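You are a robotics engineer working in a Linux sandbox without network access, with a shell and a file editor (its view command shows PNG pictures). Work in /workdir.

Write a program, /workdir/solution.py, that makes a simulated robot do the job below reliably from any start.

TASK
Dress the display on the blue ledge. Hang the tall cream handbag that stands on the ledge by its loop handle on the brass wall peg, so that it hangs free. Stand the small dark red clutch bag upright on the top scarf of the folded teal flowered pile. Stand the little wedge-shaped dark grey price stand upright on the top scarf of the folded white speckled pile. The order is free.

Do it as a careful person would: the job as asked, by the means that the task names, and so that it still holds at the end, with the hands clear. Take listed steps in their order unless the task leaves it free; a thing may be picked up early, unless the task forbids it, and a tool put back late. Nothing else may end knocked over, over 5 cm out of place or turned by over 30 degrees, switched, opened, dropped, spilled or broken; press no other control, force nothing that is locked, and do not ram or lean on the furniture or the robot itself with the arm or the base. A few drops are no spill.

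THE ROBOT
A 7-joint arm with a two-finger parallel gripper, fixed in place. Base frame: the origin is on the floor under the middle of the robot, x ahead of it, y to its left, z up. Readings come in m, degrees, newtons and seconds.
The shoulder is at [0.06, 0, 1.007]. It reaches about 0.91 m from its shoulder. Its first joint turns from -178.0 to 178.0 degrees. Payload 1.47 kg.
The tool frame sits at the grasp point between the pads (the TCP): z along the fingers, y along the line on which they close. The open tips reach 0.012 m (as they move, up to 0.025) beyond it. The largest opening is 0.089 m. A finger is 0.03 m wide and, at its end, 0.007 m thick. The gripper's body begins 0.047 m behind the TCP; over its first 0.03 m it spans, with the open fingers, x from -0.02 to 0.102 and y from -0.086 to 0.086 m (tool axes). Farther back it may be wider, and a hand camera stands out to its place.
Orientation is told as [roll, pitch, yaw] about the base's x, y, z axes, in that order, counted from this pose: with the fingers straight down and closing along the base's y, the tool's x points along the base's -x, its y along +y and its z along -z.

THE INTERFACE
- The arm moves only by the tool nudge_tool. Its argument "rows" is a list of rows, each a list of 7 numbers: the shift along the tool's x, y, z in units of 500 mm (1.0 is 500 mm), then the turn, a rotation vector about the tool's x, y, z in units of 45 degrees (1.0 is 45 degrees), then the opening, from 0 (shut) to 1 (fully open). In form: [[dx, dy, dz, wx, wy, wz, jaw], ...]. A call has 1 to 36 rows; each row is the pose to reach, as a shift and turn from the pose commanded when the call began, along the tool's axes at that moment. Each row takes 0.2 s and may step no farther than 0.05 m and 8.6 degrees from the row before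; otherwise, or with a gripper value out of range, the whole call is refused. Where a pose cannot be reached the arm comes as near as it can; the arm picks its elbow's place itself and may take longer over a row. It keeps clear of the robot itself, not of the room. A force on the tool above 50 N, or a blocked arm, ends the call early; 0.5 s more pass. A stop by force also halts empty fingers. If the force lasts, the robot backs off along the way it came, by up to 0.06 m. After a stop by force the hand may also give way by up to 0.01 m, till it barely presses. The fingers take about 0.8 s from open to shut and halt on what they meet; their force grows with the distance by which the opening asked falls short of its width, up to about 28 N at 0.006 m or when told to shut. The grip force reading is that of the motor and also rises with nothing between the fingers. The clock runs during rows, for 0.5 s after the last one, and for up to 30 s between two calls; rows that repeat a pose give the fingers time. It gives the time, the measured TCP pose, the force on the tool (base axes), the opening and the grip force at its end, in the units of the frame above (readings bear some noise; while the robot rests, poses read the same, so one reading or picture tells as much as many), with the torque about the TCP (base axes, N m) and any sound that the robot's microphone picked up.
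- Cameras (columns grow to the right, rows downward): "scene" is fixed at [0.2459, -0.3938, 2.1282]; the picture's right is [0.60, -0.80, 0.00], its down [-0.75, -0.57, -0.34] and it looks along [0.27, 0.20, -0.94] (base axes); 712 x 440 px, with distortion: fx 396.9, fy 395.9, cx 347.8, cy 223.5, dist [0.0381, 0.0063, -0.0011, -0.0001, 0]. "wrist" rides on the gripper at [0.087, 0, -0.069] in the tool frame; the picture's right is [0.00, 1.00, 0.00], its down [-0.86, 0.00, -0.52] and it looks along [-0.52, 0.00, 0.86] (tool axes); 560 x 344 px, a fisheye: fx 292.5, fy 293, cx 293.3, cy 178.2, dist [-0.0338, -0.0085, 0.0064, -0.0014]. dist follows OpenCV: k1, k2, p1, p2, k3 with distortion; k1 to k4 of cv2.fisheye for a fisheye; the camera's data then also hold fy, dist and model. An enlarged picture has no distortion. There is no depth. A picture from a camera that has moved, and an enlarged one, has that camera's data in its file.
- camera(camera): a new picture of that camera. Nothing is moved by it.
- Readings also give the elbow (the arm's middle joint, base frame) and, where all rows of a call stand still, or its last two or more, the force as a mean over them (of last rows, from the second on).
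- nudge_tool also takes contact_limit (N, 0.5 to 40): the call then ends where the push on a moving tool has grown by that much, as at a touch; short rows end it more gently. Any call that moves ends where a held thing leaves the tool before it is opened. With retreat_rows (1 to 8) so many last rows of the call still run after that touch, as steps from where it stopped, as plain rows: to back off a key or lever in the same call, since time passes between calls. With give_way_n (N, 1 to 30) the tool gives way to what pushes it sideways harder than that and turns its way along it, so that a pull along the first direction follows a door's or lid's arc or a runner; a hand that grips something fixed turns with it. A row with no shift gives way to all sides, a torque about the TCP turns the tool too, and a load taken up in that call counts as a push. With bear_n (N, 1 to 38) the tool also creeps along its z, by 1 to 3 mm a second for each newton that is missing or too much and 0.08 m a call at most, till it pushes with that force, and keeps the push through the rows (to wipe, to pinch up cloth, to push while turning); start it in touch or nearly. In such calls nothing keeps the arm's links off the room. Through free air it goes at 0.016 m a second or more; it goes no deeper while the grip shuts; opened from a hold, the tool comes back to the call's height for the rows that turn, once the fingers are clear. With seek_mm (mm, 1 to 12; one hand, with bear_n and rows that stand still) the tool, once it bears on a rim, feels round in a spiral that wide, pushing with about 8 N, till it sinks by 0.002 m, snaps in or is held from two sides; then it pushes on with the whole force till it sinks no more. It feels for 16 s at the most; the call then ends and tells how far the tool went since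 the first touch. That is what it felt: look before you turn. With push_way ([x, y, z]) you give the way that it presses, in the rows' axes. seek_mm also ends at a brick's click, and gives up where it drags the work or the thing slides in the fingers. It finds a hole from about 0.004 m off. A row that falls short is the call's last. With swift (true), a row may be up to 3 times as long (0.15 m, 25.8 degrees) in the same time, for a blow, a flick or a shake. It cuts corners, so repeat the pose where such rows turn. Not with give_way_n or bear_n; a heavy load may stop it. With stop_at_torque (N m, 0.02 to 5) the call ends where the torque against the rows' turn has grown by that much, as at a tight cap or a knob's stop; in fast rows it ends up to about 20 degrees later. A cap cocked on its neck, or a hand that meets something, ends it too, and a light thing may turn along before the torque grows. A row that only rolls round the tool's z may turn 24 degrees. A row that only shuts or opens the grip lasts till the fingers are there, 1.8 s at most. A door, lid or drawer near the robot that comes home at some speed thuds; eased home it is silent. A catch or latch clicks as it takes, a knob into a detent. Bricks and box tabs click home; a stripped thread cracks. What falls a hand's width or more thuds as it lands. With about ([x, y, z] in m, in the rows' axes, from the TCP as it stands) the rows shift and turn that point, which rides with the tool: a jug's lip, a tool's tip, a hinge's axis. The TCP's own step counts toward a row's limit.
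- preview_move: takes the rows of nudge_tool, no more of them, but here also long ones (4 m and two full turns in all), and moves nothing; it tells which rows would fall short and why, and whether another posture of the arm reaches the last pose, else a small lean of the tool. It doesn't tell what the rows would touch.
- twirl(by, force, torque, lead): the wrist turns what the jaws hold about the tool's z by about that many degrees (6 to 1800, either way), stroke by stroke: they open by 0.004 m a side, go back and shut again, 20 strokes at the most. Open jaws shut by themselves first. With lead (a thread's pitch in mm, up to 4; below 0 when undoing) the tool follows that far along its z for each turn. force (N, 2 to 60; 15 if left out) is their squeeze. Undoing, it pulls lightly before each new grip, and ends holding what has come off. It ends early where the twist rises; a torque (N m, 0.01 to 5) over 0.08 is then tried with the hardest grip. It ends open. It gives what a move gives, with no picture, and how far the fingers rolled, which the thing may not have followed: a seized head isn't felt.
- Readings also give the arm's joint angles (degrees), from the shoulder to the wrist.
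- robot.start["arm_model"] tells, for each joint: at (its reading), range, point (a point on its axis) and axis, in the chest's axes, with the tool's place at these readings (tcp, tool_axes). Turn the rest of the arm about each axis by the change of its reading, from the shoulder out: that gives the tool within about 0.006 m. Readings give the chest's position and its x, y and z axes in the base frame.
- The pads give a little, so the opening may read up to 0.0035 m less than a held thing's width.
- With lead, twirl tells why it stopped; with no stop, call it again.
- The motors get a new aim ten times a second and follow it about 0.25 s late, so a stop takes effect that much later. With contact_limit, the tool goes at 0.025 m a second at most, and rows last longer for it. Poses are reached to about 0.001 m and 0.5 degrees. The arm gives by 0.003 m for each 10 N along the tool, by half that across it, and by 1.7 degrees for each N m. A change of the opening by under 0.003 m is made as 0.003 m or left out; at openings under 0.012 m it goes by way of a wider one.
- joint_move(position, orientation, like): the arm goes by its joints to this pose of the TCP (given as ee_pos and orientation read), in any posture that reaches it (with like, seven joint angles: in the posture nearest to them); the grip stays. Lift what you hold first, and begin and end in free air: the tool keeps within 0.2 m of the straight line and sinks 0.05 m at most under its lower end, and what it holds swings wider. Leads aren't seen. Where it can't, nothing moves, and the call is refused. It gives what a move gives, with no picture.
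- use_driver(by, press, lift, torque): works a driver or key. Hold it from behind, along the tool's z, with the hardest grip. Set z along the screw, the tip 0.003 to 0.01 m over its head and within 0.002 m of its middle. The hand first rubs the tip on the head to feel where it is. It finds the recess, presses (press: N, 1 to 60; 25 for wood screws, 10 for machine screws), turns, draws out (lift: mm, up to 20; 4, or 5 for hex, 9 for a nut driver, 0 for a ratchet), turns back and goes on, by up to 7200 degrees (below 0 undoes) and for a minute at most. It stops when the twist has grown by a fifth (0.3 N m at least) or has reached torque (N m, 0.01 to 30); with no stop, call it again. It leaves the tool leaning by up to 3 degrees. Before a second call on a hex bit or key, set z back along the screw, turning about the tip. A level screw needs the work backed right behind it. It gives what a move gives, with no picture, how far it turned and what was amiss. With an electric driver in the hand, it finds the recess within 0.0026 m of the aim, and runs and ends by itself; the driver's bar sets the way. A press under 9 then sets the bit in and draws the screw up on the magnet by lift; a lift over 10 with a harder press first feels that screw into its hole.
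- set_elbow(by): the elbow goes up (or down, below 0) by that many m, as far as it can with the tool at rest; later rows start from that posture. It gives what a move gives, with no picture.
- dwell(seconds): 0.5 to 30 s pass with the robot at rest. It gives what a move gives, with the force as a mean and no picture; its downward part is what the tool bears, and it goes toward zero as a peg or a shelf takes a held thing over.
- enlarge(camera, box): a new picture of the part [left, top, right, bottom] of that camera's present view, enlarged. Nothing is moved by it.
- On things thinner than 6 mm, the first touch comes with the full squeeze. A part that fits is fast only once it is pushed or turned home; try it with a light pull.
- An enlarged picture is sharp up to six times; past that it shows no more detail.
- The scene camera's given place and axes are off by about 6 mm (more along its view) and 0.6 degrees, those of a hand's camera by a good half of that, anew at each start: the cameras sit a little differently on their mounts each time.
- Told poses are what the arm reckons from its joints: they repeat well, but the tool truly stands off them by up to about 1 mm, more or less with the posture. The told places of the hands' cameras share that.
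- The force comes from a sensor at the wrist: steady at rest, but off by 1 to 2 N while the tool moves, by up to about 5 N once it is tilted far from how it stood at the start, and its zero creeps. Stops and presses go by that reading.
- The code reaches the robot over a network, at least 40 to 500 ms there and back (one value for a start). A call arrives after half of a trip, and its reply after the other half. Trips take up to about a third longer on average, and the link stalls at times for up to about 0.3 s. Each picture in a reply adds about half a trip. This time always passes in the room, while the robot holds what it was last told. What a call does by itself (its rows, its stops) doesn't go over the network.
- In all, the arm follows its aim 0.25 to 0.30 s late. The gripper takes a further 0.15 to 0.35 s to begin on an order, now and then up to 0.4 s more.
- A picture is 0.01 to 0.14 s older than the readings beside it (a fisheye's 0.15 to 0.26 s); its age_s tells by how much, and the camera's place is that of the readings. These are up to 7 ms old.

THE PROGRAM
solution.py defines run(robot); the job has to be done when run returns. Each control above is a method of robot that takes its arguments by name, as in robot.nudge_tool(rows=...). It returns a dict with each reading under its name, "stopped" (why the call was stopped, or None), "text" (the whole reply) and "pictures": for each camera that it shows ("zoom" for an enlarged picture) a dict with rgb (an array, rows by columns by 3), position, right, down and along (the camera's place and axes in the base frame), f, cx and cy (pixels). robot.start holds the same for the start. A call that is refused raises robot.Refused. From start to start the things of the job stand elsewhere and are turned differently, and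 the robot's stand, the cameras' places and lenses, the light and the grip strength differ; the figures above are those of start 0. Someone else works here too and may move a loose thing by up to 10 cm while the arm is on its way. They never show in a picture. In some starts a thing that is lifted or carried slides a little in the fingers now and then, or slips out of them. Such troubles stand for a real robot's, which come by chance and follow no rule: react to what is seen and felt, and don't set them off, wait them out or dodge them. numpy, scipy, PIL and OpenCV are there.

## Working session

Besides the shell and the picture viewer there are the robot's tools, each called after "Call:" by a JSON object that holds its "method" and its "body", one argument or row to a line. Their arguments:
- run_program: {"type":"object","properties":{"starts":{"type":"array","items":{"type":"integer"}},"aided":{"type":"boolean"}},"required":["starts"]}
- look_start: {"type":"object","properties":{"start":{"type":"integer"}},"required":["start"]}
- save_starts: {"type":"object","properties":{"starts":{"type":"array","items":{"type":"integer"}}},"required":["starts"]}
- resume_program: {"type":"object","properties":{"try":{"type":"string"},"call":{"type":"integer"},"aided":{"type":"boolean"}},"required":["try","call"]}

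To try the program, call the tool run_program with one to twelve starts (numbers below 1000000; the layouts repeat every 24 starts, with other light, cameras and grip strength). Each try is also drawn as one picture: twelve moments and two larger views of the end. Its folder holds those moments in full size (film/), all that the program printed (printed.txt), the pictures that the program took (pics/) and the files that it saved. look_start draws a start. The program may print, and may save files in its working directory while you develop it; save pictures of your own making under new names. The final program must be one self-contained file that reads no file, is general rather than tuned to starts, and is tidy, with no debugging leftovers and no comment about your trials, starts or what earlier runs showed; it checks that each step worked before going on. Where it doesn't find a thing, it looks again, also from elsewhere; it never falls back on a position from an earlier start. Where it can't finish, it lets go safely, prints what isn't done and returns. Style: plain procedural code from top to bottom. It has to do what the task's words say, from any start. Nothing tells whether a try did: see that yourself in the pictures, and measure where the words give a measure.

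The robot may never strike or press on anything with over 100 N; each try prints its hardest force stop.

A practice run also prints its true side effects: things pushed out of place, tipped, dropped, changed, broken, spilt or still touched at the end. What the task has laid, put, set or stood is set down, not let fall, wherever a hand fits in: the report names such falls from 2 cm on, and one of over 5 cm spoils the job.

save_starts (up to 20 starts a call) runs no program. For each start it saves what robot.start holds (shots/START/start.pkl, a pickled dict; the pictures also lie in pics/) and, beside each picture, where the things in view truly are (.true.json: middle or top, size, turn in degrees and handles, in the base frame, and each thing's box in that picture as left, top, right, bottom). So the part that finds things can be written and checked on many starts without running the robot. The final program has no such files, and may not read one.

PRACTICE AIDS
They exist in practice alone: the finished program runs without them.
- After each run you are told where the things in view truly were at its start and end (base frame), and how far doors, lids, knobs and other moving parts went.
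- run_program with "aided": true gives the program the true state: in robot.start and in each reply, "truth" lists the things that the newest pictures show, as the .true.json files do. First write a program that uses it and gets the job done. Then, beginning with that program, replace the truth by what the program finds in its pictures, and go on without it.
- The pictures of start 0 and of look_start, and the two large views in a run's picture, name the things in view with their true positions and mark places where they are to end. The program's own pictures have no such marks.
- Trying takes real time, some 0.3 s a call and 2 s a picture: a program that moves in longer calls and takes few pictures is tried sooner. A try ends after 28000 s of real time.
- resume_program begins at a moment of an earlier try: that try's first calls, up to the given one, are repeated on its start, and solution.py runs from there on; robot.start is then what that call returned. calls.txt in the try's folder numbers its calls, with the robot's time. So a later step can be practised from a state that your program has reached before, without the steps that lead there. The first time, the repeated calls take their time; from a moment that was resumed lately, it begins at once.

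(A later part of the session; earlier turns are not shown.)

```bash
cd /workdir && cat src/a_model.py src/b_plan.py src/c_move.py
```

```text
"""Dress the display: hang the handbag on the peg, stand the clutch bag and the price stand on their piles.

A thing's pose is (x, y, z, yaw, pitch, roll), for the middle of its foot in the base frame. A hand pose
is (x, y, z, heading, lean, tilt): the fingers lean from straight down toward the heading, the camera
rides on their upper side, and tilt takes their closing line out of level. Units are m, rad and N.
"""
from itertools import product

import cv2
import numpy as np
from scipy.spatial.transform import Rotation

DEG = np.pi / 180
FULL_OPENING = 0.089
LEDGE_HEIGHT = 0.87
PEG_RADIUS = 0.007
PEG_LENGTH = 0.17
HANDLE_TOP = 0.355
HANDLE_STRAP = 0.012
PILE_HEIGHT = {"dark scarf": 0.004, "teal": 0.04, "white": 0.02}

# Solid parts as boxes (x0, x1, y0, y1, z0, z1) in each thing's own frame. The ledge's frame lies on its
# front edge with x toward the back wall; the peg's frame lies at its tip with x along it.
BOXES = {
    "ledge": [(0, 0.43, -0.74, 0.9, -0.5, 0), (0.425, 0.6, -1.3, 0.9, -0.5, 1.2), (0.04, 0.43, 0.232, 0.27, 0, 1.2),
              (0.105, 0.43, -1.3, -0.245, 0.625, 1.2)],
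    "dark scarf": [(-0.076, 0.076, -0.076, 0.076, 0, 0.005)],
    "loose folds": [(-0.076, 0.076, -0.076, 0.076, 0, 0.035)],
    "rack": [(-0.04, 0.04, -0.04, 0.04, 0, 0.012), (-0.01, 0.02, -0.01, 0.01, 0, 0.257),
             (-0.145, 0, -0.021, 0.021, 0.082, 0.257)],
    "peg": [(0, PEG_LENGTH, -PEG_RADIUS, PEG_RADIUS, -PEG_RADIUS, PEG_RADIUS)],
    "teal": [(-0.088, 0.088, -0.068, 0.068, 0, 0.04)],
    "white": [(-0.066, 0.066, -0.056, 0.056, 0, 0.02)],
    "handbag": [(-0.095, 0.095, -0.038, 0.038, 0, 0.19), (-0.08, 0.08, -0.024, 0.024, 0.19, 0.27),
                (-0.037, 0.037, -0.004, 0.004, 0.27, HANDLE_TOP)],
    "clutch": [(-0.086, 0.086, -0.033, 0.033, 0, 0.05), (-0.077, 0.077, -0.026, 0.026, 0.05, 0.078),
               (-0.064, 0.064, -0.017, 0.017, 0.078, 0.1)],
    "stand": [(-0.033, 0.033, -0.03, 0.03, 0, 0.012), (-0.033, 0.033, -0.016, 0.016, 0.012, 0.032)],
    "robot": [(-0.15, -0.07, 0.14, 0.22, 0.7, 1.5), (-0.25, 0.03, 0.05, 0.31, 1.5, 1.8), (-0.2, 0.2, -0.2, 0.2, 0, 0.76)],
}

# Balls round the arm's links: (joint that carries it, x, y, z from the shoulder with all joints at zero, radius).
ARM_BALLS = np.array([
    (1, 0, 0.075, 0.08, 0.055), (1, 0, 0.03, 0.15, 0.06), (2, 0.01, 0, 0.22, 0.055), (2, 0.053, 0.01, 0.293, 0.06),
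    (3, 0.053, -0.07, 0.293, 0.055), (3, 0, -0.07, 0.35, 0.055), (3, -0.025, -0.01, 0.405, 0.055),
    (4, -0.025, 0, 0.465, 0.048), (4, -0.025, -0.03, 0.525, 0.045), (4, -0.025, -0.06, 0.58, 0.04),
    (4, -0.025, -0.055, 0.635, 0.048), (5, -0.025, 0.02, 0.635, 0.052), (5, -0.06, 0.01, 0.64, 0.05),
    (5, -0.101, 0, 0.635, 0.05), (5, -0.101, 0, 0.685, 0.046)])

# Balls round the gripper's body and its camera in the tool frame: (x, y, z, radius).
HAND_BALLS = np.array([
    (0, 0, -0.16, 0.052), (0, 0.014, -0.115, 0.037), (0, -0.014, -0.115, 0.037), (0, 0.024, -0.068, 0.029),
    (0, -0.024, -0.068, 0.029), (-0.037, 0, -0.089, 0.024), (-0.037, 0, -0.109, 0.024), (0.058, 0, -0.112, 0.016),
    (0.094, 0, -0.08, 0.024)])

state = {}


# ---------------------------------------------------------------- geometry and kinematics

def spin(axis, angle):
    """Rotation matrices about one unit axis for an array of angles."""
    k = np.array([[0, -axis[2], axis[1]], [axis[2], 0, -axis[0]], [-axis[1], axis[0], 0]], float)
    angle = np.asarray(angle, float)[..., None, None]
    return np.eye(3) + np.sin(angle) * k + (1 - np.cos(angle)) * (k @ k)


def wrap(angle, period=2 * np.pi):
    return (angle + period / 2) % period - period / 2


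def unit(vectors):
    return vectors / (np.linalg.norm(vectors, axis=-1, keepdims=True) + 1e-12)


def thing_axes(pose):
    pose = np.asarray(pose)
    return spin((0, 0, 1), pose[..., 3]) @ spin((0, 1, 0), pose[..., 4]) @ spin((1, 0, 0), pose[..., 5])


def upright(pose):
    return thing_axes(pose)[2, 2] > np.cos(12 * DEG)


def to_base(pose, points):
    return np.asarray(points, float) @ thing_axes(pose).T + pose[:3]


def to_local(pose, points):
    return (np.asarray(points, float) - pose[:3]) @ thing_axes(pose)


def hand_axes(hand):
    hand = np.asarray(hand)
    return spin((0, 0, 1), hand[..., 3]) @ spin((1, 0, 0), hand[..., 5]) @ spin((0, -1, 0), hand[..., 4]) * [1, -1, -1]


def tool_frame(reading):
    axes = Rotation.from_euler("xyz", reading["orientation"], degrees=True).as_matrix() * [-1, 1, -1]
    return np.array(reading["ee_pos"], float), axes


def hand_poses(places, axes, near):
    """Hand poses from places and tool axes, their headings within half a turn of near."""
    angles = Rotation.from_matrix(np.reshape(axes * [1, -1, -1], (-1, 3, 3))).as_euler("ZXY").reshape(np.shape(places))
    return np.concatenate([places, near + wrap(angles[..., :1] - near), -angles[..., 2:], angles[..., 1:2]], -1)


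def hand_now():
    place, axes = tool_frame(state["now"])
    return hand_poses(place, axes, np.arctan2(place[1], place[0]) - joints_now()[6])  # whole turns of the last joint count


def joints_now():
    return np.array(state["now"]["joint angles"], float) * DEG


def shifted(hand, along=0.0, up=0.0):
    """The hand pose moved along the fingers and upward."""
    hand = np.array(hand, float)
    hand[..., :3] += along * hand_axes(hand)[..., 2] + [0, 0, up]
    return hand


def forward(q):
    """For rows of joint angles: each link's rotation and shift, the TCP and the tool's axes."""
    arm = state["arm"]
    turn, shift = np.eye(3)[None], np.zeros((1, 3))
    turns, shifts = [], []
    for j in range(7):
        pivot = turn @ arm["points"][j] + shift
        turn = turn @ spin(arm["axes"][j], q[:, j])
        shift = pivot - turn @ arm["points"][j]
        turns.append(turn)
        shifts.append(shift)
    return np.stack(turns, 1), np.stack(shifts, 1), turn @ arm["tcp"] + shift, turn @ arm["tool"]


def joint_lines(turns, shifts):
    arm = state["arm"]
    return (turns @ arm["points"][:, :, None])[..., 0] + shifts, (turns @ arm["axes"][:, :, None])[..., 0]


def learn_arm(start):
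    """Keep the arm's model in the base frame, with all joints at zero."""
    model, origin, chest = start["arm_model"], np.array(start["chest position"]), np.array(start["chest axes"])
    axes = np.array(model["axis"]) @ chest
    state["arm"] = {"points": np.array(model["point"]) @ chest + origin, "tcp": np.array(model["tcp"]) @ chest + origin,
                    "axes": axes / np.linalg.norm(axes, axis=1, keepdims=True),
                    "tool": Rotation.from_matrix((np.array(model["tool_axes"]) @ chest).T).as_matrix()}
    turns, shifts, tcp, tool = forward(-DEG * np.array([model["at"]]))
    points, axes = joint_lines(turns, shifts)
    limits = np.array(model["range"]) * DEG
    limits[3], limits[5] = (23 * DEG, 160 * DEG), (-70 * DEG, 160 * DEG)  # stretched out, or folded onto itself
    state["arm"] = {"points": points[0], "axes": axes[0], "tcp": tcp[0], "tool": tool[0], "limits": limits}


def follow(q, hands, rounds=2):
    """Joint angles along paths of hand poses (paths, steps, 6), by least joint motion, and how far each step misses."""
    axes = hand_axes(hands)
    q = np.broadcast_to(q, (len(hands), 7))
    track, misses = [], []
    for k in range(hands.shape[1]):
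        for _ in range(rounds):
            turns, shifts, tcp, tool = forward(q)
            points, lines = joint_lines(turns, shifts)
            turn = axes[:, k] @ tool.transpose(0, 2, 1)
            error = np.c_[hands[:, k, :3] - tcp, 0.15 * (turn[:, [2, 0, 1], [1, 2, 0]] - turn[:, [1, 2, 0], [2, 0, 1]])]
            rates = np.concatenate([np.cross(lines, tcp[:, None] - points), 0.3 * lines], 2)
            step = (rates @ np.linalg.solve(rates.transpose(0, 2, 1) @ rates + 3e-5 * np.eye(6), error[..., None]))[..., 0]
            q = q + step / np.maximum(1, np.abs(step).max(1, keepdims=True) / 0.4)
        track.append(q)
        misses.append(np.linalg.norm(error, axis=1))
    return np.stack(track, 1), np.stack(misses, 1)


# ---------------------------------------------------------------- clearance and routes

def tip_reach(opening):
    """How far the finger tips stand beyond the TCP: they swing on cranks."""
    return np.sqrt(0.055 ** 2 - (opening / 2 - 0.009) ** 2) - 0.03


def tool_balls(opening, load=None):
    """Balls (x, y, z, radius, wanted clearance) in the tool frame round the hand and a load (name, its pose, hand pose)."""
    y, z = opening / 2, tip_reach(opening)
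    finger = [(x, y + 0.004, z - 0.005, 0.005, 0.008) for x in (-0.01, 0.01)]
    finger += [(x, y + 0.008, z - 0.022, 0.009, 0.008) for x in (-0.007, 0.007)]
    finger += [(0, y + 0.008, z - 0.042, 0.015, 0.01), (0, 0.04 + 0.75 * y, -0.062, 0.018, 0.012)]
    balls = [np.c_[HAND_BALLS, np.full(len(HAND_BALLS), 0.016)], finger, np.array(finger) * [1, -1, 1, 1, 1]]
    if load:
        name, pose, hand = load
        rim = (to_base(pose, rim_points(name)) - hand[:3]) @ hand_axes(hand)
        balls.append(np.c_[rim, np.tile((0, 0.02), (len(rim), 1))])
    return np.vstack(balls)


def rim_points(name):
    """Points along the edges of a thing's boxes."""
    rims = []
    for box in np.reshape(BOXES[name], (-1, 3, 2)):
        counts = np.ceil((box[:, 1] - box[:, 0]) / 0.045).astype(int) + 1
        points = np.stack(np.meshgrid(*[np.linspace(*side, n) for side, n in zip(box, counts)]), -1).reshape(-1, 3)
        rims.append(points[((points == box[:, 0]) | (points == box[:, 1])).sum(1) >= 2])
    return np.vstack(rims)


def ball_centres(q, balls):
    """For rows of joint angles: where the arm's balls and the tool's balls are."""
    turns, shifts, tcp, tool = forward(q)
    link = ARM_BALLS[:, 0].astype(int)
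    on_arm = (turns[:, link] @ (ARM_BALLS[:, 1:4] + state["arm"]["points"][0])[:, :, None])[..., 0] + shifts[:, link]
    return np.concatenate([on_arm, balls[:, :3] @ tool.transpose(0, 2, 1) + tcp[:, None]], 1)


def distances(points, things):
    """How far points lie from the nearest thing; below zero inside it."""
    flat = np.ascontiguousarray(points.reshape(-1, 3).T, np.float32)
    nearest = np.ones(flat.shape[1], np.float32)
    for name, pose in things.items():
        local = np.float32(thing_axes(pose).T) @ (flat - np.float32(pose[:3, None]))
        for box in BOXES[name]:
            a, b, c = [np.abs(v - (lo + hi) / 2) - (hi - lo) / 2 for v, lo, hi in zip(local, box[::2], box[1::2])]
            outside = np.sqrt(np.maximum(a, 0) ** 2 + np.maximum(b, 0) ** 2 + np.maximum(c, 0) ** 2)
            np.minimum(nearest, outside + np.minimum(np.maximum(np.maximum(a, b), c), 0), out=nearest)
    return nearest.reshape(points.shape[:-1])


def room_left(q, balls, things):
    """For rows of joint angles: the least clearance as a share of the wanted one, the joints' limits included."""
    limits = state["arm"]["limits"]
    radius, wanted = np.r_[ARM_BALLS[:, 4], balls[:, 3]], np.r_[np.full(len(ARM_BALLS), 0.03), balls[:, 4]]
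    slack = np.minimum(q - limits[:, 0], limits[:, 1] - q).min(1) / (22 * DEG)
    return np.minimum(((distances(ball_centres(q, balls), things) - radius) / wanted).min(1), slack)


def judge(q, hands, balls, things, started=False):
    """Cost of each path of hand poses, whether it is clear and in reach, and the joint angles at its end.

    A path that has started in a tight spot only has to get no tighter."""
    track, misses = follow(q, hands)
    room = room_left(track.reshape(-1, 7), balls, things).reshape(misses.shape)
    room = np.minimum(room, 1.5 - misses / 0.006)
    tight = np.maximum(1.2 - room, 0)
    cost = 2 * (tight ** 2).mean(1) + tight.max(1) + 0.1 * np.linalg.norm(np.diff(track, axis=1), axis=2).sum(1)
    clear = room.min(1) > (np.minimum(0.3, room[:, 0] - 0.05) if started else 0.3)
    return cost + 5 * ~clear, clear, track[:, -1]


def line(a, b, steps):
    a, b = np.broadcast_arrays(np.atleast_2d(a), np.atleast_2d(b))
    return a[:, None] + (b - a)[:, None] * np.linspace(0, 1, steps)[:, None]


def without(things, *names):
    return {name: pose for name, pose in things.items() if name not in names}


def route(q, a, b, balls, things, load=None):
    """A clear curved path from hand pose a to b and the joint angles at its end, or None.

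    A load stays upright, low and over the ledge as far as the room allows."""
    span = max(np.linalg.norm(b[:3] - a[:3]), 0.25 * np.abs(b[3:] - a[3:]).max())
    steps, least = (int(np.clip(span / 0.013, 12, 44)), 16) if load else (int(np.clip(span / 0.02, 12, 28)), 3)

    def bent(bends, count):
        waves = np.sin(np.pi * np.outer(np.linspace(0, 1, count), np.arange(1, 5)))
        return line(a, b, count) + waves @ bends

    def rate(paths):
        cost, clear, ends = judge(q, paths, balls, things, True)
        cost = cost + np.linalg.norm(np.diff(paths[..., :3], axis=1), axis=2).sum(1)
        if load:
            foot = to_local(things["ledge"], paths[..., :3] + load[1][:3] - load[2][:3])
            cost = cost + 6 * foot[..., 2].mean(1) + 25 * np.maximum(0.06 - foot[..., 0], 0).mean(1)
        return cost, clear, ends

    spread = np.outer([1, 0.5, 0.3, 0.15], [0.07, 0.07, 0.04 if load else 0.07, 0.5, 0 if load else 0.25, 0])
    spread = spread * np.clip(span / 0.3, 0.4, 1)
    elite = np.zeros((1, 4, 6))
    for generation in range(least + 10):
        if not 0 < generation < least:
            cost, clear, ends = rate(bent(elite[:1], 3 * steps))
            if clear[0] and (generation or cost[0] < 0.6 + 1.5 * span):
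                return bent(elite[:1], 3 * steps)[0], ends[0]
        bends = np.concatenate([elite, elite.mean(0) + spread * state["dice"].standard_normal((80, 4, 6))])
        elite = bends[np.argsort(rate(bent(bends, steps))[0])[:10]]
        spread = 0.6 * spread + 0.4 * elite.std(0)
    return None


# ---------------------------------------------------------------- grasps and goals

APPROACH_OPENING = {"stand": 0.084, "clutch": 0.076, "handbag": 0.05}
GRIP_WIDTH = {"stand": 0.066, "clutch": 0.03, "handbag": 0.008}
HELD_OPENING = {"stand": (0.05, 0.073), "clutch": (0.012, 0.05), "handbag": (0.003, 0.02)}
RETREAT = {"stand": (-0.04, 0.06), "clutch": (-0.04, 0.06), "handbag": (-0.08, 0.02)}
SUPPORT = {"stand": "white", "clutch": "teal", "handbag": "peg"}
SQUARE = {"stand": np.pi / 2, "clutch": 0, "handbag": 0}
HANDY_HEADING = {"stand": -15 * DEG, "clutch": 0, "handbag": 65 * DEG}
BASE_EDGE = {"stand": 0.03, "clutch": 0.031, "handbag": 0.034}
SAG = {"stand": 0.01, "clutch": 0.025, "handbag": 0}
LIFT = {name: 0.022 + sag for name, sag in SAG.items()}
PEG_DEPTH = 0.065
THREAD_DROP = 0.044
HANGING = PEG_RADIUS + HANDLE_STRAP - HANDLE_TOP


def grasp_choices(name):
    """Rows of (turn off the thing's x, lean, the TCP's place ahead and up, the way in from back and above, cost)."""
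    reach, rows = tip_reach(GRIP_WIDTH[name]), []
    if name == "stand":  # by its two triangular ends, the tips just clear of what it stands on
        for side, off, lean, rise, way in product((-90, 90), (0, -7, 7), (8, 14, 20, 30, 40, 50, 60), (0, 0.006),
< truncated lines 314-321 >
... abs(off) / 10 + abs(lean - 16) / 40 + side / 600))
    else:  # by the crown of its handle, flat between the pads
        for side, off, lean, way in product((0, 180), (0, -15, 15, -28, 28), (65, 75, 85, 95),
                                            ((0.08, 0.015), (0.05, 0.045), (0.02, 0.06))):
            rows.append((side + off, lean, -0.006 * np.sin(lean * DEG), HANDLE_TOP - 0.004 + 0.006 * np.cos(lean * DEG), *way,
                         abs(off) / 20 + abs(lean - 85) / 100 + 2 * way[1]))
    return np.array(rows) * [DEG, DEG, 1, 1, 1, 1, 1]


def grasp_pose(foot, heading, choice):
    """The hand pose that holds a thing standing at some place."""
    _, lean, ahead, up, *_ = choice
    heading = state["things"]["ledge"][3] + wrap(heading - state["things"]["ledge"][3])
    return np.array([foot[0] + ahead * np.cos(heading), foot[1] + ahead * np.sin(heading), foot[2] + up, heading, lean, 0])


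def goal_choices(name):
    """Rows of (x, y, z of the thing's foot at its goal, the hand's heading, cost)."""
    support, facing = state["things"][SUPPORT[name]].copy(), state["things"]["ledge"][3]
    support[3] = facing + wrap(support[3] - facing, np.pi)
    if name == "handbag":
        rows = [(PEG_DEPTH, 0, HANGING, 90 - off, (off / 30) ** 2) for off in (12, 18, 24, 30, 36, 42)]
    elif name == "clutch":
        rows = [(off, off, PILE_HEIGHT["teal"], turn, abs(turn) / 25 - 60 * off) for off in (0, -0.009) for turn in (0, -10, -25, -90)]
    else:
        rows = [(0, 0, PILE_HEIGHT["white"], turn, abs(turn + 50) / 200) for turn in (-20, -35, -50, -65, -80)]
    return np.array([(*to_base(support, row[:3]), support[3] + row[3] * DEG, row[4]) for row in rows])


def spare_choices(name):
    """Like goal_choices, for free spots on the ledge where a thing can be taken anew or is out of the way."""
    things = state["things"]
    spots = state["dice"].uniform((0.09, -0.2, 0, -35 * DEG), (0.31, 0.13, 0, 35 * DEG), (300, 4))
    places, headings = to_base(things["ledge"], spots[:, :3]), things["ledge"][3] + HANDY_HEADING[name] + spots[:, 3]
    others = np.array([things[other][:2] for other in SUPPORT if other != name and other in things] + [(0, 0)])
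    apart = np.linalg.norm(places[:, None, :2] - others, axis=2).min(1)
    costs = 25 * np.maximum(0.26 - apart, 0) + np.abs(spots[:, 3]) + 3 * np.linalg.norm(places - things[name][:3], axis=1)
    return np.c_[places, headings, costs][np.argsort(costs)[:60:5]]


def goal_pose(name, goal):
    return np.array([*goal[:3], goal[3] + SQUARE[name], 0, 0])


def set_down_poses(name, goal, choice):
    """Hand poses at the end of the low carry, then before, over and at a goal, and after letting go."""
    at = grasp_pose(goal, goal[3], choice)
    if not on_peg(name, goal):
        return np.array([shifted(at, up=LIFT[name])] * 3 + [at, shifted(at, *RETREAT[name])])
    over = shifted(at, up=THREAD_DROP - HANDLE_STRAP - PEG_RADIUS)
    at = shifted(at, up=0.018)  # the fingers reach below the strap and meet the peg first
    before, low = [over - np.r_[thing_axes(state["things"]["peg"])[:, 0] * (PEG_DEPTH + gap), 0, 0, 0] for gap in (0.03, 0.042)]
    low[2] = LEDGE_HEIGHT + choice[3] + LIFT[name]
    return np.array([low, before, over, at, shifted(at, *RETREAT[name])])


def on_peg(name, goal):
    return name == "handbag" and goal[2] > LEDGE_HEIGHT + 0.03


def home_pose():
    """A hand pose in the free air before the ledge, and three postures for it: elbow up, to the left, to the right."""
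    heading = state["things"]["ledge"][3] - 25 * DEG
    hand = np.array([*(state["arm"]["points"][0] + [0.33 * np.cos(heading), 0.33 * np.sin(heading), 0.3]), heading, 30 * DEG, 0])
    seeds = DEG * np.array([(0, -30, 0, 95, 0, 85, 0), (-45, -45, 30, 95, 20, 85, 0), (45, -45, -30, 95, -20, 85, 0)])
    seeds[:, 0] += heading
    return hand, follow(seeds, np.tile(hand, (3, 4, 1)), 4)[0][:, -1]


def plan(name, goals):
    """The best way to take a thing and bring it to one of some goals, from the home pose, or None."""
    things, pose, (hand, postures) = state["things"], state["things"][name], state["home"]
    others, opening = without(things, name), APPROACH_OPENING[name]
    choices = np.repeat(grasp_choices(name), len(postures), 0)
    posture = np.arange(len(choices)) % len(postures)
    grasps = np.array([grasp_pose(pose, pose[3] + choice[0], choice) for choice in choices])
    befores = np.array([shifted(grasp, -choice[4], choice[5]) for grasp, choice in zip(grasps, choices)])
    q = follow(postures[posture], line(hand, befores, 16))[0][:, -1]
    costs, clear, q = judge(q, line(befores, grasps, 5), tool_balls(opening), others)
    costs += choices[:, 6] + 0.2 * (posture > 0)
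    options = []
    for i in [i for i in np.argsort(costs) if clear[i]][:40]:
        poses = np.array([set_down_poses(name, goal, choices[i]) for goal in goals])
        q_goal = follow(q[i], line(grasps[i], poses[:, 1], 16))[0][:, -1]
        ending = np.concatenate([line(poses[:, k], poses[:, k + 1], 4) for k in (1, 2, 3)], 1)
        cost, fits, _ = judge(q_goal, ending, tool_balls(min(GRIP_WIDTH[name] + 0.03, FULL_OPENING)), others)
        options += [(costs[i] + cost[k] + goals[k, 4], i, k) for k in np.flatnonzero(fits)]
    tried = set()
    for cost, i, k in sorted(options):
        if (posture[i], choices[i, 0]) in tried or len(tried) == 4:
            continue
        tried.add((posture[i], choices[i, 0]))
        there = route(postures[posture[i]], hand, befores[i], tool_balls(opening), things)
        if there is None:
            continue
        _, fits, q_grasp = judge(there[1], line(befores[i], grasps[i], 5), tool_balls(opening), others)
        load = (name, held_pose(name, pose, choices[i, 0]), grasps[i])
        target = set_down_poses(name, goals[k], choices[i])[0]
        if fits[0] and any(carry_route(q_grasp[0], shifted(grasps[i], up=LIFT[name]), target, load) for _ in range(2)):
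            return {"name": name, "posture": posture[i], "path": there[0], "choice": choices[i], "goal": goals[k], "cost": cost}
    return None


def shift_grips(name):
    """Holds on a bag that has fallen toward its -y, or on the price stand for towing, in the thing's own frame.

    Rows of (the point held, heading, lean at first, tilt, lean at last, opening, cost)."""
    rows = []
    if name == "stand":  # astride its ridge, the tips on both slopes
        for side, lean, back in product((1, -1), (10, 20, 30, 40, 50, 60), (0.004, 0.016)):
            sin, cos = np.sin(lean * DEG), np.cos(lean * DEG)
            rows.append((side * (0.013 * (cos - sin) - back), 0, 0.016 + 0.013 * (cos + sin), 90 - 90 * side, lean, 0, lean, 0.03,
                         abs(lean - 30) / 60 + 20 * back))
    elif name == "handbag":  # by one leg of its handle, or by both
        for leg, flip, first in product((-1, 0, 1), (1, -1), (-90, -70, -50, 45, 60, 75, 90, 105, 120, 135)):
            for last in np.sign(first) * np.array((50, 70, 90) if leg else (-45, -20, 20, 45, 70)):
                rows.append((0.027 * leg, 0, 0.309, -90 * flip, first * flip, 11 * leg * flip, last * flip,
                             0.044 if leg else FULL_OPENING, abs(abs(first) - 90) / 60 + abs(last - first) / 90))
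    return np.reshape(rows, (-1, 9)) * [1, 1, 1, DEG, DEG, DEG, DEG, 1, 1]


def shift_path(name, grip, ends):
    """Poses of a thing and of the hand as it is raised about the edge of its base and slid by ends (shifts in x, y and yaw)."""
    pose, edge = state["things"][name], np.array([0, -BASE_EDGE[name], 0])
    share = np.linspace(0, 1, 13)
    poses = pose * np.c_[np.ones((13, 4)), 1 - share, 1 - share] + ends[:, None] * np.clip(1.5 * share - 0.3, 0, 1)[:, None]
    poses[..., :3] += thing_axes(pose) @ edge - thing_axes(poses) @ edge
    poses[..., 2] += 0 if upright(pose) else 0.012 * np.clip(5 * share - 4, 0, 1)
    own = np.tile(grip[:6], (13, 1))
    own[:, 4] += (grip[6] - grip[4]) * np.minimum(share / 0.6, 1)
    places = (thing_axes(poses) @ shifted(own, -0.012)[:, :3, None])[..., 0] + poses[..., :3]
    hands = hand_poses(places, thing_axes(poses) @ hand_axes(own), state["things"]["ledge"][3])
    hands[..., 3:] = np.unwrap(hands[..., 3:], axis=1)
    return poses, hands


def plan_shift(name):
    """The best way to bring a thing upright to where it can be picked up, without lifting it, or None."""
    things, (hand, postures) = state["things"], state["home"]
    others, options = without(things, name), []
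    for grip in shift_grips(name):
        grasp = shift_path(name, grip, np.zeros((1, 6)))[1][0, 0]
        before = shifted(grasp, -0.06)
        q = follow(postures, np.repeat(line(hand, before, 12), len(postures), 0))[0][:, -1]
        cost, clear, q = judge(q, np.repeat(line(before, grasp, 4), len(postures), 0), tool_balls(grip[7]), others)
        options += [(cost[k] + grip[8] + 0.2 * (k > 0), k, grip, q[k]) for k in np.flatnonzero(clear)]
    ways, span = [], (0.14, 0.14, 0, 0.8, 0, 0) if name == "stand" else (0.2, 0.2, 0, 2, 0, 0)
    for cost, posture, grip, q in sorted(options, key=lambda option: option[0]):
        if len(ways) > 200:
            break
        ends = state["dice"].uniform(-1, 1, (100, 6)) * span * np.linspace(0, 1, 100)[:, None] ** 0.7
        poses, hands = shift_path(name, grip, ends)
        leaving = line(hands[:, -1], shifted(hands[:, -1], -0.06), 3)
        costs, clear, _ = judge(q, np.concatenate([hands, leaving], 1), tool_balls(grip[7]), others, True)
        points = rim_points(name) @ thing_axes(poses).swapaxes(2, 3) + poses[..., None, :3]
        gaps = distances(points, dict(others, ledge=things["ledge"] - [0, 0, 0.1, 0, 0, 0])).min(2)
        inside = to_local(things["ledge"], points[:, -1])[..., 0].min(1)
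        clear &= (gaps.min(1) > np.minimum(0.008, gaps[:, 0] - 0.004)) & (inside > 0.01)
        awkward = np.abs(wrap(poses[:, -1, 3] - SQUARE[name] - HANDY_HEADING[name] - things["ledge"][3], np.pi))
        costs += cost + awkward + 20 * np.maximum(0.07 - gaps[:, -1], 0) + np.linalg.norm(ends * [6, 6, 0, 1, 0, 0], axis=1)
        ways += [(costs[k], posture, grip, poses[k, -1], hands[k]) for k in np.flatnonzero(clear)]
    ways.sort(key=lambda way: way[0])
    fallback = None
    for cost, posture, grip, pose, hands in ways[:1] + ways[3:200:20]:
        there = route(postures[posture], hand, shifted(hands[0], -0.06), tool_balls(grip[7]), things)
        if there:
            way = {"name": name, "posture": posture, "path": there[0], "opening": grip[7], "hands": hands, "cost": cost,
                   "goal": np.r_[pose[:2], LEDGE_HEIGHT, pose[3] - SQUARE[name]]}
            if frees(way, [name], all):
                return way
            fallback = fallback or way
    return None if upright(things[name]) else fallback


def held_pose(name, pose, turn):
    """A thing's pose once the closing fingers have turned it square to themselves."""
    return pose + [0, 0, 0, wrap(turn - SQUARE[name], np.pi), 0, 0]


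def carry_route(q, hand, target, load):
    """A route for a load. It keeps well above the scarves: the least touch drags them along, and the load may sag in the grip."""
    things = without(state["things"], load[0])
    things.update({pile: things[pile] + [0, 0, SAG[load[0]], 0, 0, 0] for pile in ("teal", "white") if pile in things})
    if "dark scarf" in things:
        things["loose folds"] = things["dark scarf"]
    return route(q, hand, target, tool_balls(GRIP_WIDTH[load[0]], load), things, load)


def frees(way, names, test):
    """Whether any or all (the test) of some things can be brought to their goals once a planned move is made."""
    things = state["things"]
    state["things"] = dict(things, **{way["name"]: goal_pose(way["name"], way["goal"])})
    result = test(plan(name, goal_choices(name)) for name in names)
    state["things"] = things
    return result


def next_move(todo):
    """What to do next: raise a fallen thing, or bring one to its goal, or else make room. None if nothing helps.

    The hanging handbag must block no other thing."""
    things = state["things"]
    fallen = [name for name in todo if not upright(things[name])]
    for name in fallen:
        way = plan_shift(name)
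        if way:
            return way
    todo = [name for name in todo if name not in fallen]
    small, last_resort = [name for name in todo if name != "handbag"], None
    for name in todo:
        way = plan(name, goal_choices(name))
        if way and (name in small or frees(way, small, all)):
            return way
    way = "stand" in todo and things["stand"][2] < LEDGE_HEIGHT + 0.002 and plan_shift("stand")
    if way:
        return way
    for name in todo[::-1] * 2:
        way = plan(name, spare_choices(name))
        if way and frees(way, small or todo, any):
            return way
        last_resort = last_resort or way
    state["dead ends"] += 1
    if state["dead ends"] < 3:
        return last_resort
    return "handbag" in todo and plan("handbag", goal_choices("handbag"))

# ---------------------------------------------------------------- moving

def command(control, **arguments):
    state["now"] = getattr(state["robot"], control)(**arguments)
    state["bumps"] += "passed its limit" in (state["now"]["stopped"] or "")
    return state["now"]


def travel(path, opening, pace=0.65, **options):
    """Run from where the hand is along hand poses, easing in and out. Tells whether it got to the end."""
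    path = np.vstack([hand_now(), path])
    steps = np.diff(path, axis=0)
    effort = np.maximum(np.linalg.norm(steps[:, :3], axis=1) / 0.044, np.abs(steps[:, 3:]).sum(1) / (7.5 * DEG)) / pace
    effort = np.r_[0, np.cumsum(effort + 1e-6)]
    share = np.linspace(0, 1, int(1.5 * effort[-1]) + 2)[1:]
    hands = np.transpose([np.interp(share ** 2 * (3 - 2 * share) * effort[-1], effort, column) for column in path.T])
    for part in np.array_split(hands, (len(hands) + 35) // 36):
        place, axes = tool_frame(state["now"])
        turns = Rotation.from_matrix(axes.T @ hand_axes(part)).as_rotvec() / (45 * DEG)
        rows = np.c_[(part[:, :3] - place) @ axes / 0.5, turns, np.full(len(part), opening / FULL_OPENING)]
        if command("nudge_tool", rows=rows.tolist(), **options)["stopped"]:
            return False
        if np.linalg.norm(hand_now()[:3] - part[-1, :3]) > 0.008:
            return False
    return True


def set_jaws(opening):
    return command("nudge_tool", rows=[[0, 0, 0, 0, 0, 0, opening / FULL_OPENING]] * 2)


def take_posture(hand, q):
    orientation = Rotation.from_matrix(hand_axes(hand) * [-1, 1, -1]).as_euler("xyz", degrees=True)
    if np.abs(joints_now() - q).max() > 4 * DEG:
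        try:
            command("joint_move", position=hand[:3].tolist(), orientation=orientation.tolist(), like=(q / DEG).tolist())
        except state["robot"].Refused:
            return False
    return np.abs(joints_now() - q).max() < 12 * DEG
```

```bash
cd /workdir && cat src/x_log.py tlog.py smoke.py summ.py; ls runs/047_start326; cat runs/047_start326/log.txt | cut -c1-200 | tail -120
```

```text
import pickle as _pk, time as _tm
_F = open("log.txt", "w"); _T = {}; _V = []
def _log(*a): print("%6.1f" % state["now"]["clock"], *a, file=_F, flush=True)
def _p(p):
    L = state.get("things", {}).get("ledge", np.zeros(6))
    return "None" if p is None else "(%.3f %.3f %.3f|%.0f %.0f %.0f)" % (*to_local(L, p[:3]), wrap(p[3] - L[3]) / DEG, p[4] / DEG, p[5] / DEG)
def _truth(r):
    t = r.get("truth") or []
    for a in (t["things"] if isinstance(t, dict) else t):
        k = {"handbag": "handbag", "clutch bag": "clutch", "price stand": "stand"}.get(a["name"])
        if a["name"] == "folded scarf": k = "fs%.3f/%.2f" % (a["size"][0], a["centre"][2])
        if k:
            v = (a["centre"], a["yaw"], a["tilt"])
            if k not in _T or np.abs(np.subtract(_T[k][0], v[0])).max() > 0.0025 or abs(_T[k][2] - v[2]) > 2 or abs(_T[k][1] - v[1]) > 3:
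                if k in _T or k in SUPPORT: _log("      TRUE", k, np.round(to_local(state["things"]["ledge"], v[0]), 3).tolist(), round(wrap(v[1] * DEG - state["things"]["ledge"][3]) / DEG), v[2])
                _T[k] = v
_command = command
def command(control, **k):
    r = _command(control, **k)
    snd = [l for l in r["text"].split("\n") if "sound" in l or "hear" in l]
    if r["stopped"] or snd or state.get("verbose"):
        _log("   ", control[:5], _p(hand_now()), "F", r["ft_force"], "op", r["opening"], (r["stopped"] or "")[:60], *snd)
    _truth(r)
    return r
def look():
    z = state["robot"].camera(camera="wrist"); _truth(z)
    _V.append({**state["now"], **z, "fault": state["camera fault"], "things": dict(state["things"])})
    return make_view(z["pictures"]["wrist"], state["now"])
def _wrap(f, show, verbose=None):
    g = globals()[f]
    def h(*a, **k):
        t0 = _tm.process_time()
        if verbose: state["verbose"] = True
        r = g(*a, **k)
        if verbose: state["verbose"] = False
        s = show(r, *a)
        if s: _log(f, s, "[%.0fs]" % (_tm.process_time() - t0) if _tm.process_time() - t0 > 3 else "")
        return r
    globals()[f] = h
_wrap("search", lambda r, n, v, *a: "%s %s %.2f" % (n, _p(r[0]), r[1]) if n in SUPPORT or r[1] < 1.3 * GOOD_FIT[n] else "")
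_wrap("survey", lambda r: "unseen %s " % r + " ".join(n + _p(state["things"].get(n)) for n in [*SUPPORT, "peg"]))
_wrap("plan", lambda r, n, *a: "%s %s" % (n, r and _p(goal_pose(n, r["goal"])) + " posture %d turn %.0f lean %.0f up %.2f heading %.0f cost %.1f" % (r["posture"], *r["choice"][:2] / DEG, r["choice"][5], (r["goal"][3] - state["things"]["ledge"][3]) / DEG, r["cost"])))
_wrap("pick_up", lambda r, n, *a: "%s %s %s op %s" % (n, bool(r), _p(state["things"][n]), state["now"]["opening"]))
_wrap("fit_at", lambda r, n, *a: "%s %.2f share %.2f" % (n, *r) if n != "peg" else "")
_wrap("tag_shown", lambda r, p, *a: "%s %.2f" % (_p(p), r))
_wrap("carry", lambda r, *a: "%s op %s" % (r, state["now"]["opening"]))
_wrap("thread", lambda r, *a: str(r))
_wrap("lower", lambda r, *a: str(r))
_wrap("edge_out", lambda r, *a: _p(hand_now()))
_wrap("route", lambda r, q, a, b, *c: "" if r else "NONE %s %s" % (_p(a), _p(b)))
_wrap("take_posture", lambda r, *a: "" if r else "FAILED")
_wrap("plan_shift", lambda r, n: "%s %s" % (n, r and "posture %d op %.3f %s -> %s thing %s cost %.1f" % (r["posture"], r["opening"], _p(r["hands"][0]), _p(r["hands"][-1]), _p(goal_pose(n, r["goal"])), r["cost"])))
_wrap("make_shift", lambda r, *a: "end", True)
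_wrap("make_move", lambda r, *a: "end", True)
_run = run
def run(robot):
    try: _run(robot)
    finally:
        _pk.dump({"start": robot.start, "views": _V, "things": state["things"], "fault": state["camera fault"]}, open("views.pkl", "wb"))
import sys,time,pickle,glob
import lib
exec(''.join(open('src/'+f).read() for f in ('a_model.py','b_plan.py','c_move.py','d_see.py','e_job.py')))
np.set_printoptions(precision=3,suppress=True,linewidth=170)
def load(run):
    D=pickle.load(open(f'runs/{run}/views.pkl','rb')); state.clear(); learn_arm(D['start']); state['now']=D['start']
    state['dice']=np.random.default_rng(0); state['camera fault']=D['fault']; state['things']=dict(D['things'])
    return D
def view(r): return make_view(r['pictures']['wrist'],r)
def truth(r):
    t=r['truth']; t=t['things'] if isinstance(t,dict) else t; o={}
    for a in t:
        k={"handbag": "handbag", "clutch bag": "clutch", "price stand": "stand"}.get(a["name"])
        if k: o[k]=np.array([*a['centre'][:2],a['foot_top_z'][0],a['yaw']*DEG,0,0])
    return o
def draw(im,view,name,pose,col=(0,255,0),k=1):
    mid,vec,a,b=OUTLINE[name].transpose(1,0,2); eye=to_local(pose,view['position'])
    m=(((eye-mid)*a).sum(1)>0)!=(((eye-mid)*b).sum(1)>0)
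    for p,q in zip(mid[m]-vec[m]/2,mid[m]+vec[m]/2):
        u=(np.transpose(project(view,to_base(pose,[p,q])))+0.5)*k-0.5
        if np.abs(u).max()<5000: cv2.line(im,tuple(np.int32(u[0]*16)),tuple(np.int32(u[1]*16)),col,1,cv2.LINE_AA,4)
def P(p):
    L = state["things"]["ledge"]
    return "None" if p is None else "(%.3f %.3f %.3f|%.0f %.0f %.0f)" % (*to_local(L, p[:3]), wrap(p[3] - L[3]) / DEG, p[4] / DEG, p[5] / DEG)
def gray(a): return cv2.cvtColor(np.uint8(255*np.clip(a,0,1)),cv2.COLOR_GRAY2BGR)
def crop(im,v,p,h,k=1):
    u,w=[int(a*k)+h for a in project(v,np.array(p))]; im=cv2.copyMakeBorder(im,h,h,h,h,0); u=np.clip(u,h,im.shape[1]-h); w=np.clip(w,h,im.shape[0]-h)
    return im[w-h:w+h,u-h:u+h]
def why(q,hands,balls,things):
    track,miss=follow(q,hands[None]); Q=track[0]; out=[]
    for n,p in things.items():
        full=BOXES[n]
        for bi,b in enumerate(full):
            BOXES[n]=[b]; lim=state['arm']['limits']; state['arm']['limits']=np.array([[-99,99]]*7)
            r=room_left(Q,balls,{n:p})
            if r.min()<0.5:
                k=r.argmin(); ra=room_left(Q[k:k+1],balls[:0],{n:p})[0]
                j=np.argmin([room_left(Q[k:k+1],balls[j:j+1],{n:p})[0] for j in range(len(balls))])
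                out.append('%s%d %.2f@%d %s'%(n,bi,r.min(),k,'arm' if ra<=r.min()+1e-6 else 'ball%d'%j))
            state['arm']['limits']=lim
        BOXES[n]=full
    return out,'miss %.4f'%miss.max(),np.round(Q[-1]/DEG).astype(int).tolist()
def diag(name,n=4):
    h,Q=home_pose(); things=state['things']; pose=things[name]; ch=grasp_choices(name); others=without(things,name)
    G=np.array([grasp_pose(name,pose,*c[:3]) for c in ch]); B=np.array([shifted(g,-c[3],c[4]) for g,c in zip(G,ch)])
    q=follow(Q[0],line(h,B,16))[0][:,-1]; balls=tool_balls(APPROACH_OPENING[name])
    cost,clear,qe=judge(q,line(B,G,5),balls,others)
    for i in np.argsort(cost)[:n]:
        print(' pick',np.round(ch[i,:2]/DEG),ch[i,2],ch[i,4],'%.2f'%cost[i],*why(q[i],line(B[i],G[i],5)[0],balls,others))
    i=np.argmin(cost)
    for goal in goal_choices(name):
        p=set_down_poses(name,goal,*ch[i,1:3]); qg=follow(qe[i],line(G[i],p[0],16))[0][0,-1]
        print(' goal',*why(qg,np.concatenate([line(p[k],p[k+1],4)[0] for k in range(3)]),tool_balls(min(GRIP_WIDTH[name]+0.03,FULL_OPENING)),others))
"""Kinematic stand-in for the robot: replays pictures of a logged run and follows the rows."""
import sys,os,pickle,runpy,numpy as np
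from scipy.spatial.transform import Rotation as R
D=pickle.load(open('/workdir/runs/%s/views.pkl'%(sys.argv[1] if len(sys.argv)>1 else '029_start104'),'rb')); os.makedirs('/tmp/sm',exist_ok=True); os.chdir('/tmp/sm')
G=runpy.run_path('/workdir/solution.py'); G=G['run'].__globals__
class Done(Exception): pass
class Robot:
    class Refused(Exception): pass
    start=D['start']; now={k:v for k,v in D['start'].items() if k not in('pictures','truth')}; n=0; calls=0
    def to(s,p,ax,q=None):
        h=G['hand_poses'](p,ax,0); q=G['follow'](np.radians(s.now['joint angles']),h[None,None],6)[0][0,0] if q is None else q
        s.now=dict(s.now,ee_pos=list(p),orientation=list(R.from_matrix(ax*[-1,1,-1]).as_euler('xyz',degrees=True)),stopped=None,text='',**{'joint angles':list(np.degrees(q))})
    def nudge_tool(s,rows,**k):
        p,ax=G['tool_frame'](s.now); s.calls+=1
        for r in rows: s.to(p+ax@np.array(r[:3])*0.5,ax@R.from_rotvec(np.array(r[3:6])*np.pi/4).as_matrix())
        s.now['opening']=rows[-1][6]*0.089 or 0.066
        if s.n>=10: raise Done
        return s.now
    def joint_move(s,position,orientation,like):
        s.to(np.array(position),R.from_euler('xyz',orientation,degrees=True).as_matrix()*[-1,1,-1],np.radians(like)); return s.now
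    def camera(s,camera):
        v=D['views'][s.n]; s.n+=1; s.now={k:x for k,x in v.items() if k not in('pictures','truth','things','fault')}
        G['state']['now']=s.now; return {'pictures':v['pictures']}
r=Robot()
try: G['run'](r)
except Done: print('smoke ok',r.calls,'calls')
import sys,glob,re
for d in sorted(glob.glob('runs/%s_start*'%sys.argv[1]),key=lambda d:int(d.split('start')[1])):
    L=open(d+'/log.txt').read().split('\n'); out=[]
    for i,l in enumerate(L):
        w=l.split()
        if len(w)<2: continue
        if w[1]=='plan' and w[3]=='None': out.append('noplan-'+w[2][:2])
        elif w[1]=='pick_up': out.append('%s%s'%(w[2][:2].upper(),'' if w[3]=='True' else '-nopick'))
        elif w[1]=='fit_at': out.append('%s'%w[3][1:])
        elif 'left the tool' in l: out.append('SLIP@'+w[0])
        elif 'passed its limit' in l: out.append('FORCE@'+w[0])
        elif w[1] in('carry','thread') and w[2]=='False': out.append(w[1]+'-fail')
        elif w[1]=='route': out.append('noroute')
        elif w[1]=='take_posture': out.append('noposture')
        elif w[1]=='survey' and w[3]!='[]': out.append('unseen'+l[l.index('['):l.index(']')+1].replace("'",''))
    print(d[5:],L[-2].split()[0]+'s',open(d+'/printed.txt').read().strip()[-60:],'|',' '.join(out)[:420])
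calls.txt
film
film.png
log.txt
pics
printed.txt
solution.py
views.pkl
   0.0 search handbag (0.505 0.145 0.870|127 0 0) 0.57 
  32.4 route NONE (-0.009 -0.229 0.418|29 83 0) (0.032 0.009 0.505|9 70 0) 
  56.4 search handbag (0.133 0.123 0.000|134 0 0) 0.37 
  56.4 search handbag (0.113 0.079 0.001|158 0 18) 0.26 
  56.4 search handbag (0.113 0.065 0.001|165 -1 32) 0.22 
  56.4 search handbag (0.107 0.051 0.029|163 0 49) 0.18 
  56.4 search handbag (0.098 0.067 0.049|147 -2 92) 0.17 
  56.4 search clutch (0.126 -0.086 0.000|-179 0 0) 0.39 
  56.4 search clutch (0.122 -0.119 0.045|-178 -2 98) 0.32 
  56.4 search stand (0.365 -0.211 0.000|142 0 0) 0.66 
  56.4 tag_shown (0.126 -0.086 0.000|-179 0 0) 0.14 
  56.4 tag_shown (0.126 -0.086 0.000|1 0 0) 0.45 
  56.4 survey unseen [] stand(0.358 -0.213 0.000|140 0 0) clutch(0.122 -0.093 0.000|1 0 0) handbag(0.129 0.114 0.000|132 0 0) peg(0.260 0.015 0.410|0 0 0) [22s]
  84.9 plan stand (0.107 -0.656 0.020|52 0 0) posture 0 turn -90 lean 30 up 0.02 heading -38 cost 0.1 
  92.7     nudge (0.337 -0.239 0.102|50 30 0) F [0.0, 0.0, -0.2] op 0.084 
  92.7 fit_at stand 0.26 share 1.00 
  92.7 pick_up stand False (0.358 -0.213 0.000|140 0 0) op 0.084 
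  92.7 make_move end 
 135.4 search handbag (0.129 0.113 0.000|131 0 0) 0.63 
 135.4 search clutch (0.122 -0.093 0.000|-179 0 0) 0.62 
 135.4 search stand (0.320 -0.145 0.000|143 0 0) 0.74 
 135.4 tag_shown (0.122 -0.093 0.000|-179 0 0) 0.05 
 135.4 tag_shown (0.122 -0.093 0.000|1 0 0) 0.51 
 135.4 survey unseen [] stand(0.321 -0.143 0.000|143 0 0) clutch(0.122 -0.093 0.000|1 0 0) handbag(0.129 0.114 0.000|132 0 0) peg(0.260 0.015 0.410|0 0 0) [8s]
 148.9 plan stand (0.108 -0.651 0.020|52 0 0) posture 0 turn -90 lean 30 up 0.02 heading -38 cost 0.1 
 155.5     nudge (0.241 -0.185 0.238|7 17 0) F [-0.1, -0.1, 0.2] op 0.084 
 160.0     nudge (0.300 -0.172 0.101|53 30 -0) F [-0.1, -0.2, -0.1] op 0.084 
 160.0 fit_at stand 0.78 share 1.00 
 161.2     nudge (0.300 -0.170 0.101|53 30 0) F [0.1, 0.0, -0.2] op 0.084 
 165.1     nudge (0.318 -0.147 0.028|53 30 0) F [0.1, 0.0, 0.0] op 0.084 
 165.1 fit_at stand 0.76 share 0.84 
 167.7     nudge (0.318 -0.147 0.029|53 30 0) F [0.3, -0.1, 0.0] op 0.0665 
 167.7 pick_up stand True (0.321 -0.143 0.000|143 0 0) op 0.0665 
 169.2     nudge (0.319 -0.147 0.061|53 30 -0) F [0.0, 0.0, -1.3] op 0.0665 
 177.2     nudge (0.032 -0.385 0.114|23 30 0) F [0.2, 0.0, -1.1] op 0.0661 
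 184.2     nudge (0.103 -0.648 0.081|-39 30 -0) F [0.1, 0.1, -0.8] op 0.0661 
 184.2 carry True op 0.0661 
 186.7     nudge (0.103 -0.649 0.051|-39 31 -0) F [-0.3, 0.3, 0.6] op 0.0661 stopped in row 6: the force on the tool changed by as much a
 186.7 lower True 
 188.4     nudge (0.103 -0.649 0.051|-39 30 -0) F [-0.1, 0.1, 0.1] op 0.0889 
 190.9     nudge (0.087 -0.636 0.146|-39 30 -0) F [0.0, 0.2, -0.1] op 0.0889 
 190.9 make_move end 
 237.6 search handbag (0.129 0.114 0.000|131 0 0) 0.63 
 237.6 search clutch (0.121 -0.093 0.000|-179 0 0) 0.63 
 237.6 search stand (0.105 -0.657 0.020|52 0 0) 0.59 
 237.6 tag_shown (0.121 -0.093 0.000|-179 0 0) 0.03 
 237.6 tag_shown (0.121 -0.093 0.000|1 0 0) 0.49 
 237.6 survey unseen [] stand(0.107 -0.658 0.020|52 0 0) clutch(0.121 -0.093 0.000|1 0 0) handbag(0.129 0.114 0.000|132 0 0) peg(0.260 0.015 0.410|0 0 0) [6s]
 250.3 plan clutch (0.082 -0.507 0.040|1 0 0) posture 0 turn 0 lean 14 up 0.07 heading 1 cost 0.8 
 258.9     nudge (0.131 -0.095 0.163|1 14 -0) F [-0.3, 0.2, 0.2] op 0.076 
 258.9 fit_at clutch 0.63 share 1.00 
 260.2     nudge (0.133 -0.092 0.164|1 14 -0) F [-0.1, 0.0, 0.2] op 0.076 
 263.7     nudge (0.133 -0.093 0.094|1 14 0) F [-0.2, 0.2, 0.3] op 0.076 
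 263.7 fit_at clutch 0.43 share 0.83 
 266.3     nudge (0.133 -0.093 0.095|1 14 0) F [-0.5, 0.2, 2.8] op 0.0308 
 266.3 pick_up clutch True (0.121 -0.093 0.000|1 0 0) op 0.0308 
 268.2     nudge (0.133 -0.093 0.140|1 14 -0) F [-0.1, 0.1, -2.0] op 0.0304 
 275.2     nudge (0.130 -0.202 0.159|-44 14 0) F [0.0, 0.1, -1.9] op 0.0304 
 281.1     nudge (0.061 -0.497 0.194|-41 14 -0) F [-0.2, 0.3, -1.8] op 0.0304 
 286.8     nudge (0.092 -0.506 0.181|1 14 0) F [0.0, 0.0, -1.7] op 0.0289 
 286.8 carry True op 0.0289 
 289.8     nudge (0.093 -0.507 0.136|1 14 0) F [-0.1, 0.2, -1.7] op 0.0289 stopped in row 6: the force on the tool changed by as much a
 289.8 lower True 
 291.5     nudge (0.092 -0.507 0.137|1 14 0) F [-0.1, 0.2, 0.1] op 0.0574 
 294.1     nudge (0.083 -0.507 0.236|1 14 0) F [-0.1, 0.1, 0.0] op 0.0574 
 294.1 make_move end 
 338.6 search handbag (0.129 0.113 0.000|131 0 0) 0.62 
 338.6 search clutch (0.081 -0.509 0.040|-179 0 0) 0.36 
 338.6 search clutch (0.080 -0.482 0.085|-1 1 103) 0.44 
 338.6 search stand (0.106 -0.655 0.020|52 0 0) 0.56 
 372.7 search stand (0.109 -0.650 0.020|50 0 0) 0.54 
 404.6 search stand (0.157 -0.295 0.004|83 0 0) 0.45 
 404.6 survey unseen ['stand'] stand(0.107 -0.658 0.020|52 0 0) clutch(0.080 -0.480 0.084|1 0 102) handbag(0.129 0.114 0.000|132 0 0) peg(0.260 0.015 0.410|0 0 0) [10s]
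 414.5 plan_shift clutch None 
 414.5 plan handbag (0.325 0.015 0.074|78 0 0) posture 2 turn -15 lean 95 up 0.01 heading 78 cost 1.6 
 423.8     nudge (0.076 -0.070 0.398|46 62 0) F [0.0, -0.2, 0.2] op 0.0502 
 430.9     nudge (0.167 0.038 0.358|117 95 -0) F [-0.5, 0.0, 0.4] op 0.0502 
 430.9 fit_at handbag 0.38 share 0.69 
 432.1     nudge (0.167 0.038 0.358|117 95 -0) F [-0.6, 0.1, 0.4] op 0.0502 
 436.1     nudge (0.132 0.108 0.352|117 95 -0) F [-0.6, 0.1, 0.3] op 0.0502 
 438.0     nudge (0.132 0.108 0.351|117 95 0) F [-1.2, 0.4, 0.7] op 0.0076 
 438.0 pick_up handbag True (0.129 0.114 0.000|132 0 0) op 0.0076 
 439.3     nudge (0.132 0.109 0.372|117 95 0) F [-0.8, 0.0, -3.1] op 0.0076 
 443.7     nudge (0.217 0.008 0.373|78 95 -0) F [-0.5, 0.0, -3.0] op 0.0076 
 443.7 carry True op 0.0076 
 446.7     nudge (0.229 0.009 0.449|78 95 0) F [-0.4, 0.0, -3.1] op 0.0076 
 451.1     nudge (0.323 0.009 0.449|78 95 0) F [-0.4, -0.2, -3.1] op 0.0076 
 453.0     nudge (0.323 0.009 0.432|78 95 0) F [-0.3, 0.1, -3.1] op 0.0076 stopped in row 4: the force on the tool changed by as much a
 453.0 lower True 
 453.0 thread True 
 454.5     nudge (0.323 0.009 0.432|78 95 0) F [-0.3, 0.0, 0.2] op 0.0353 
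 456.6     nudge (0.306 -0.069 0.446|78 95 0) F [-0.2, 0.2, 0.2] op 0.0353 
 456.6 make_move end 
 501.4 search handbag (0.321 0.011 0.074|92 0 0) 0.60 
 501.4 search clutch (0.083 -0.513 0.040|5 0 0) 0.41 
 501.4 search clutch (0.080 -0.481 0.084|1 -0 100) 0.47 
 501.4 search stand (0.106 -0.655 0.020|53 0 0) 0.56 
 534.4 search stand (0.109 -0.650 0.020|51 0 0) 0.53 
 566.7 search stand (0.157 -0.293 0.004|83 0 0) 0.46 
 566.7 survey unseen ['stand'] stand(0.107 -0.658 0.020|52 0 0) clutch(0.079 -0.480 0.083|1 0 100) handbag(0.320 0.010 0.074|92 0 0) peg(0.260 0.015 0.410|0 0 0) [10s]
 576.3 plan_shift clutch None 
 614.6 search handbag (0.321 0.011 0.074|92 0 0) 0.60 
 614.6 search clutch (0.082 -0.512 0.040|4 0 0) 0.41 
 614.6 search clutch (0.074 -0.479 0.086|1 -0 101) 0.45 
 614.6 search stand (0.106 -0.654 0.020|51 0 0) 0.60 
 614.6 tag_shown (0.082 -0.512 0.040|4 0 0) 0.00 
 614.6 tag_shown (0.082 -0.512 0.040|-176 0 0) -0.63 
 614.6 survey unseen [] stand(0.108 -0.655 0.020|52 0 0) clutch(0.081 -0.508 0.040|1 0 0) handbag(0.320 0.010 0.074|92 0 0) peg(0.260 0.015 0.410|0 0 0) [8s]
```

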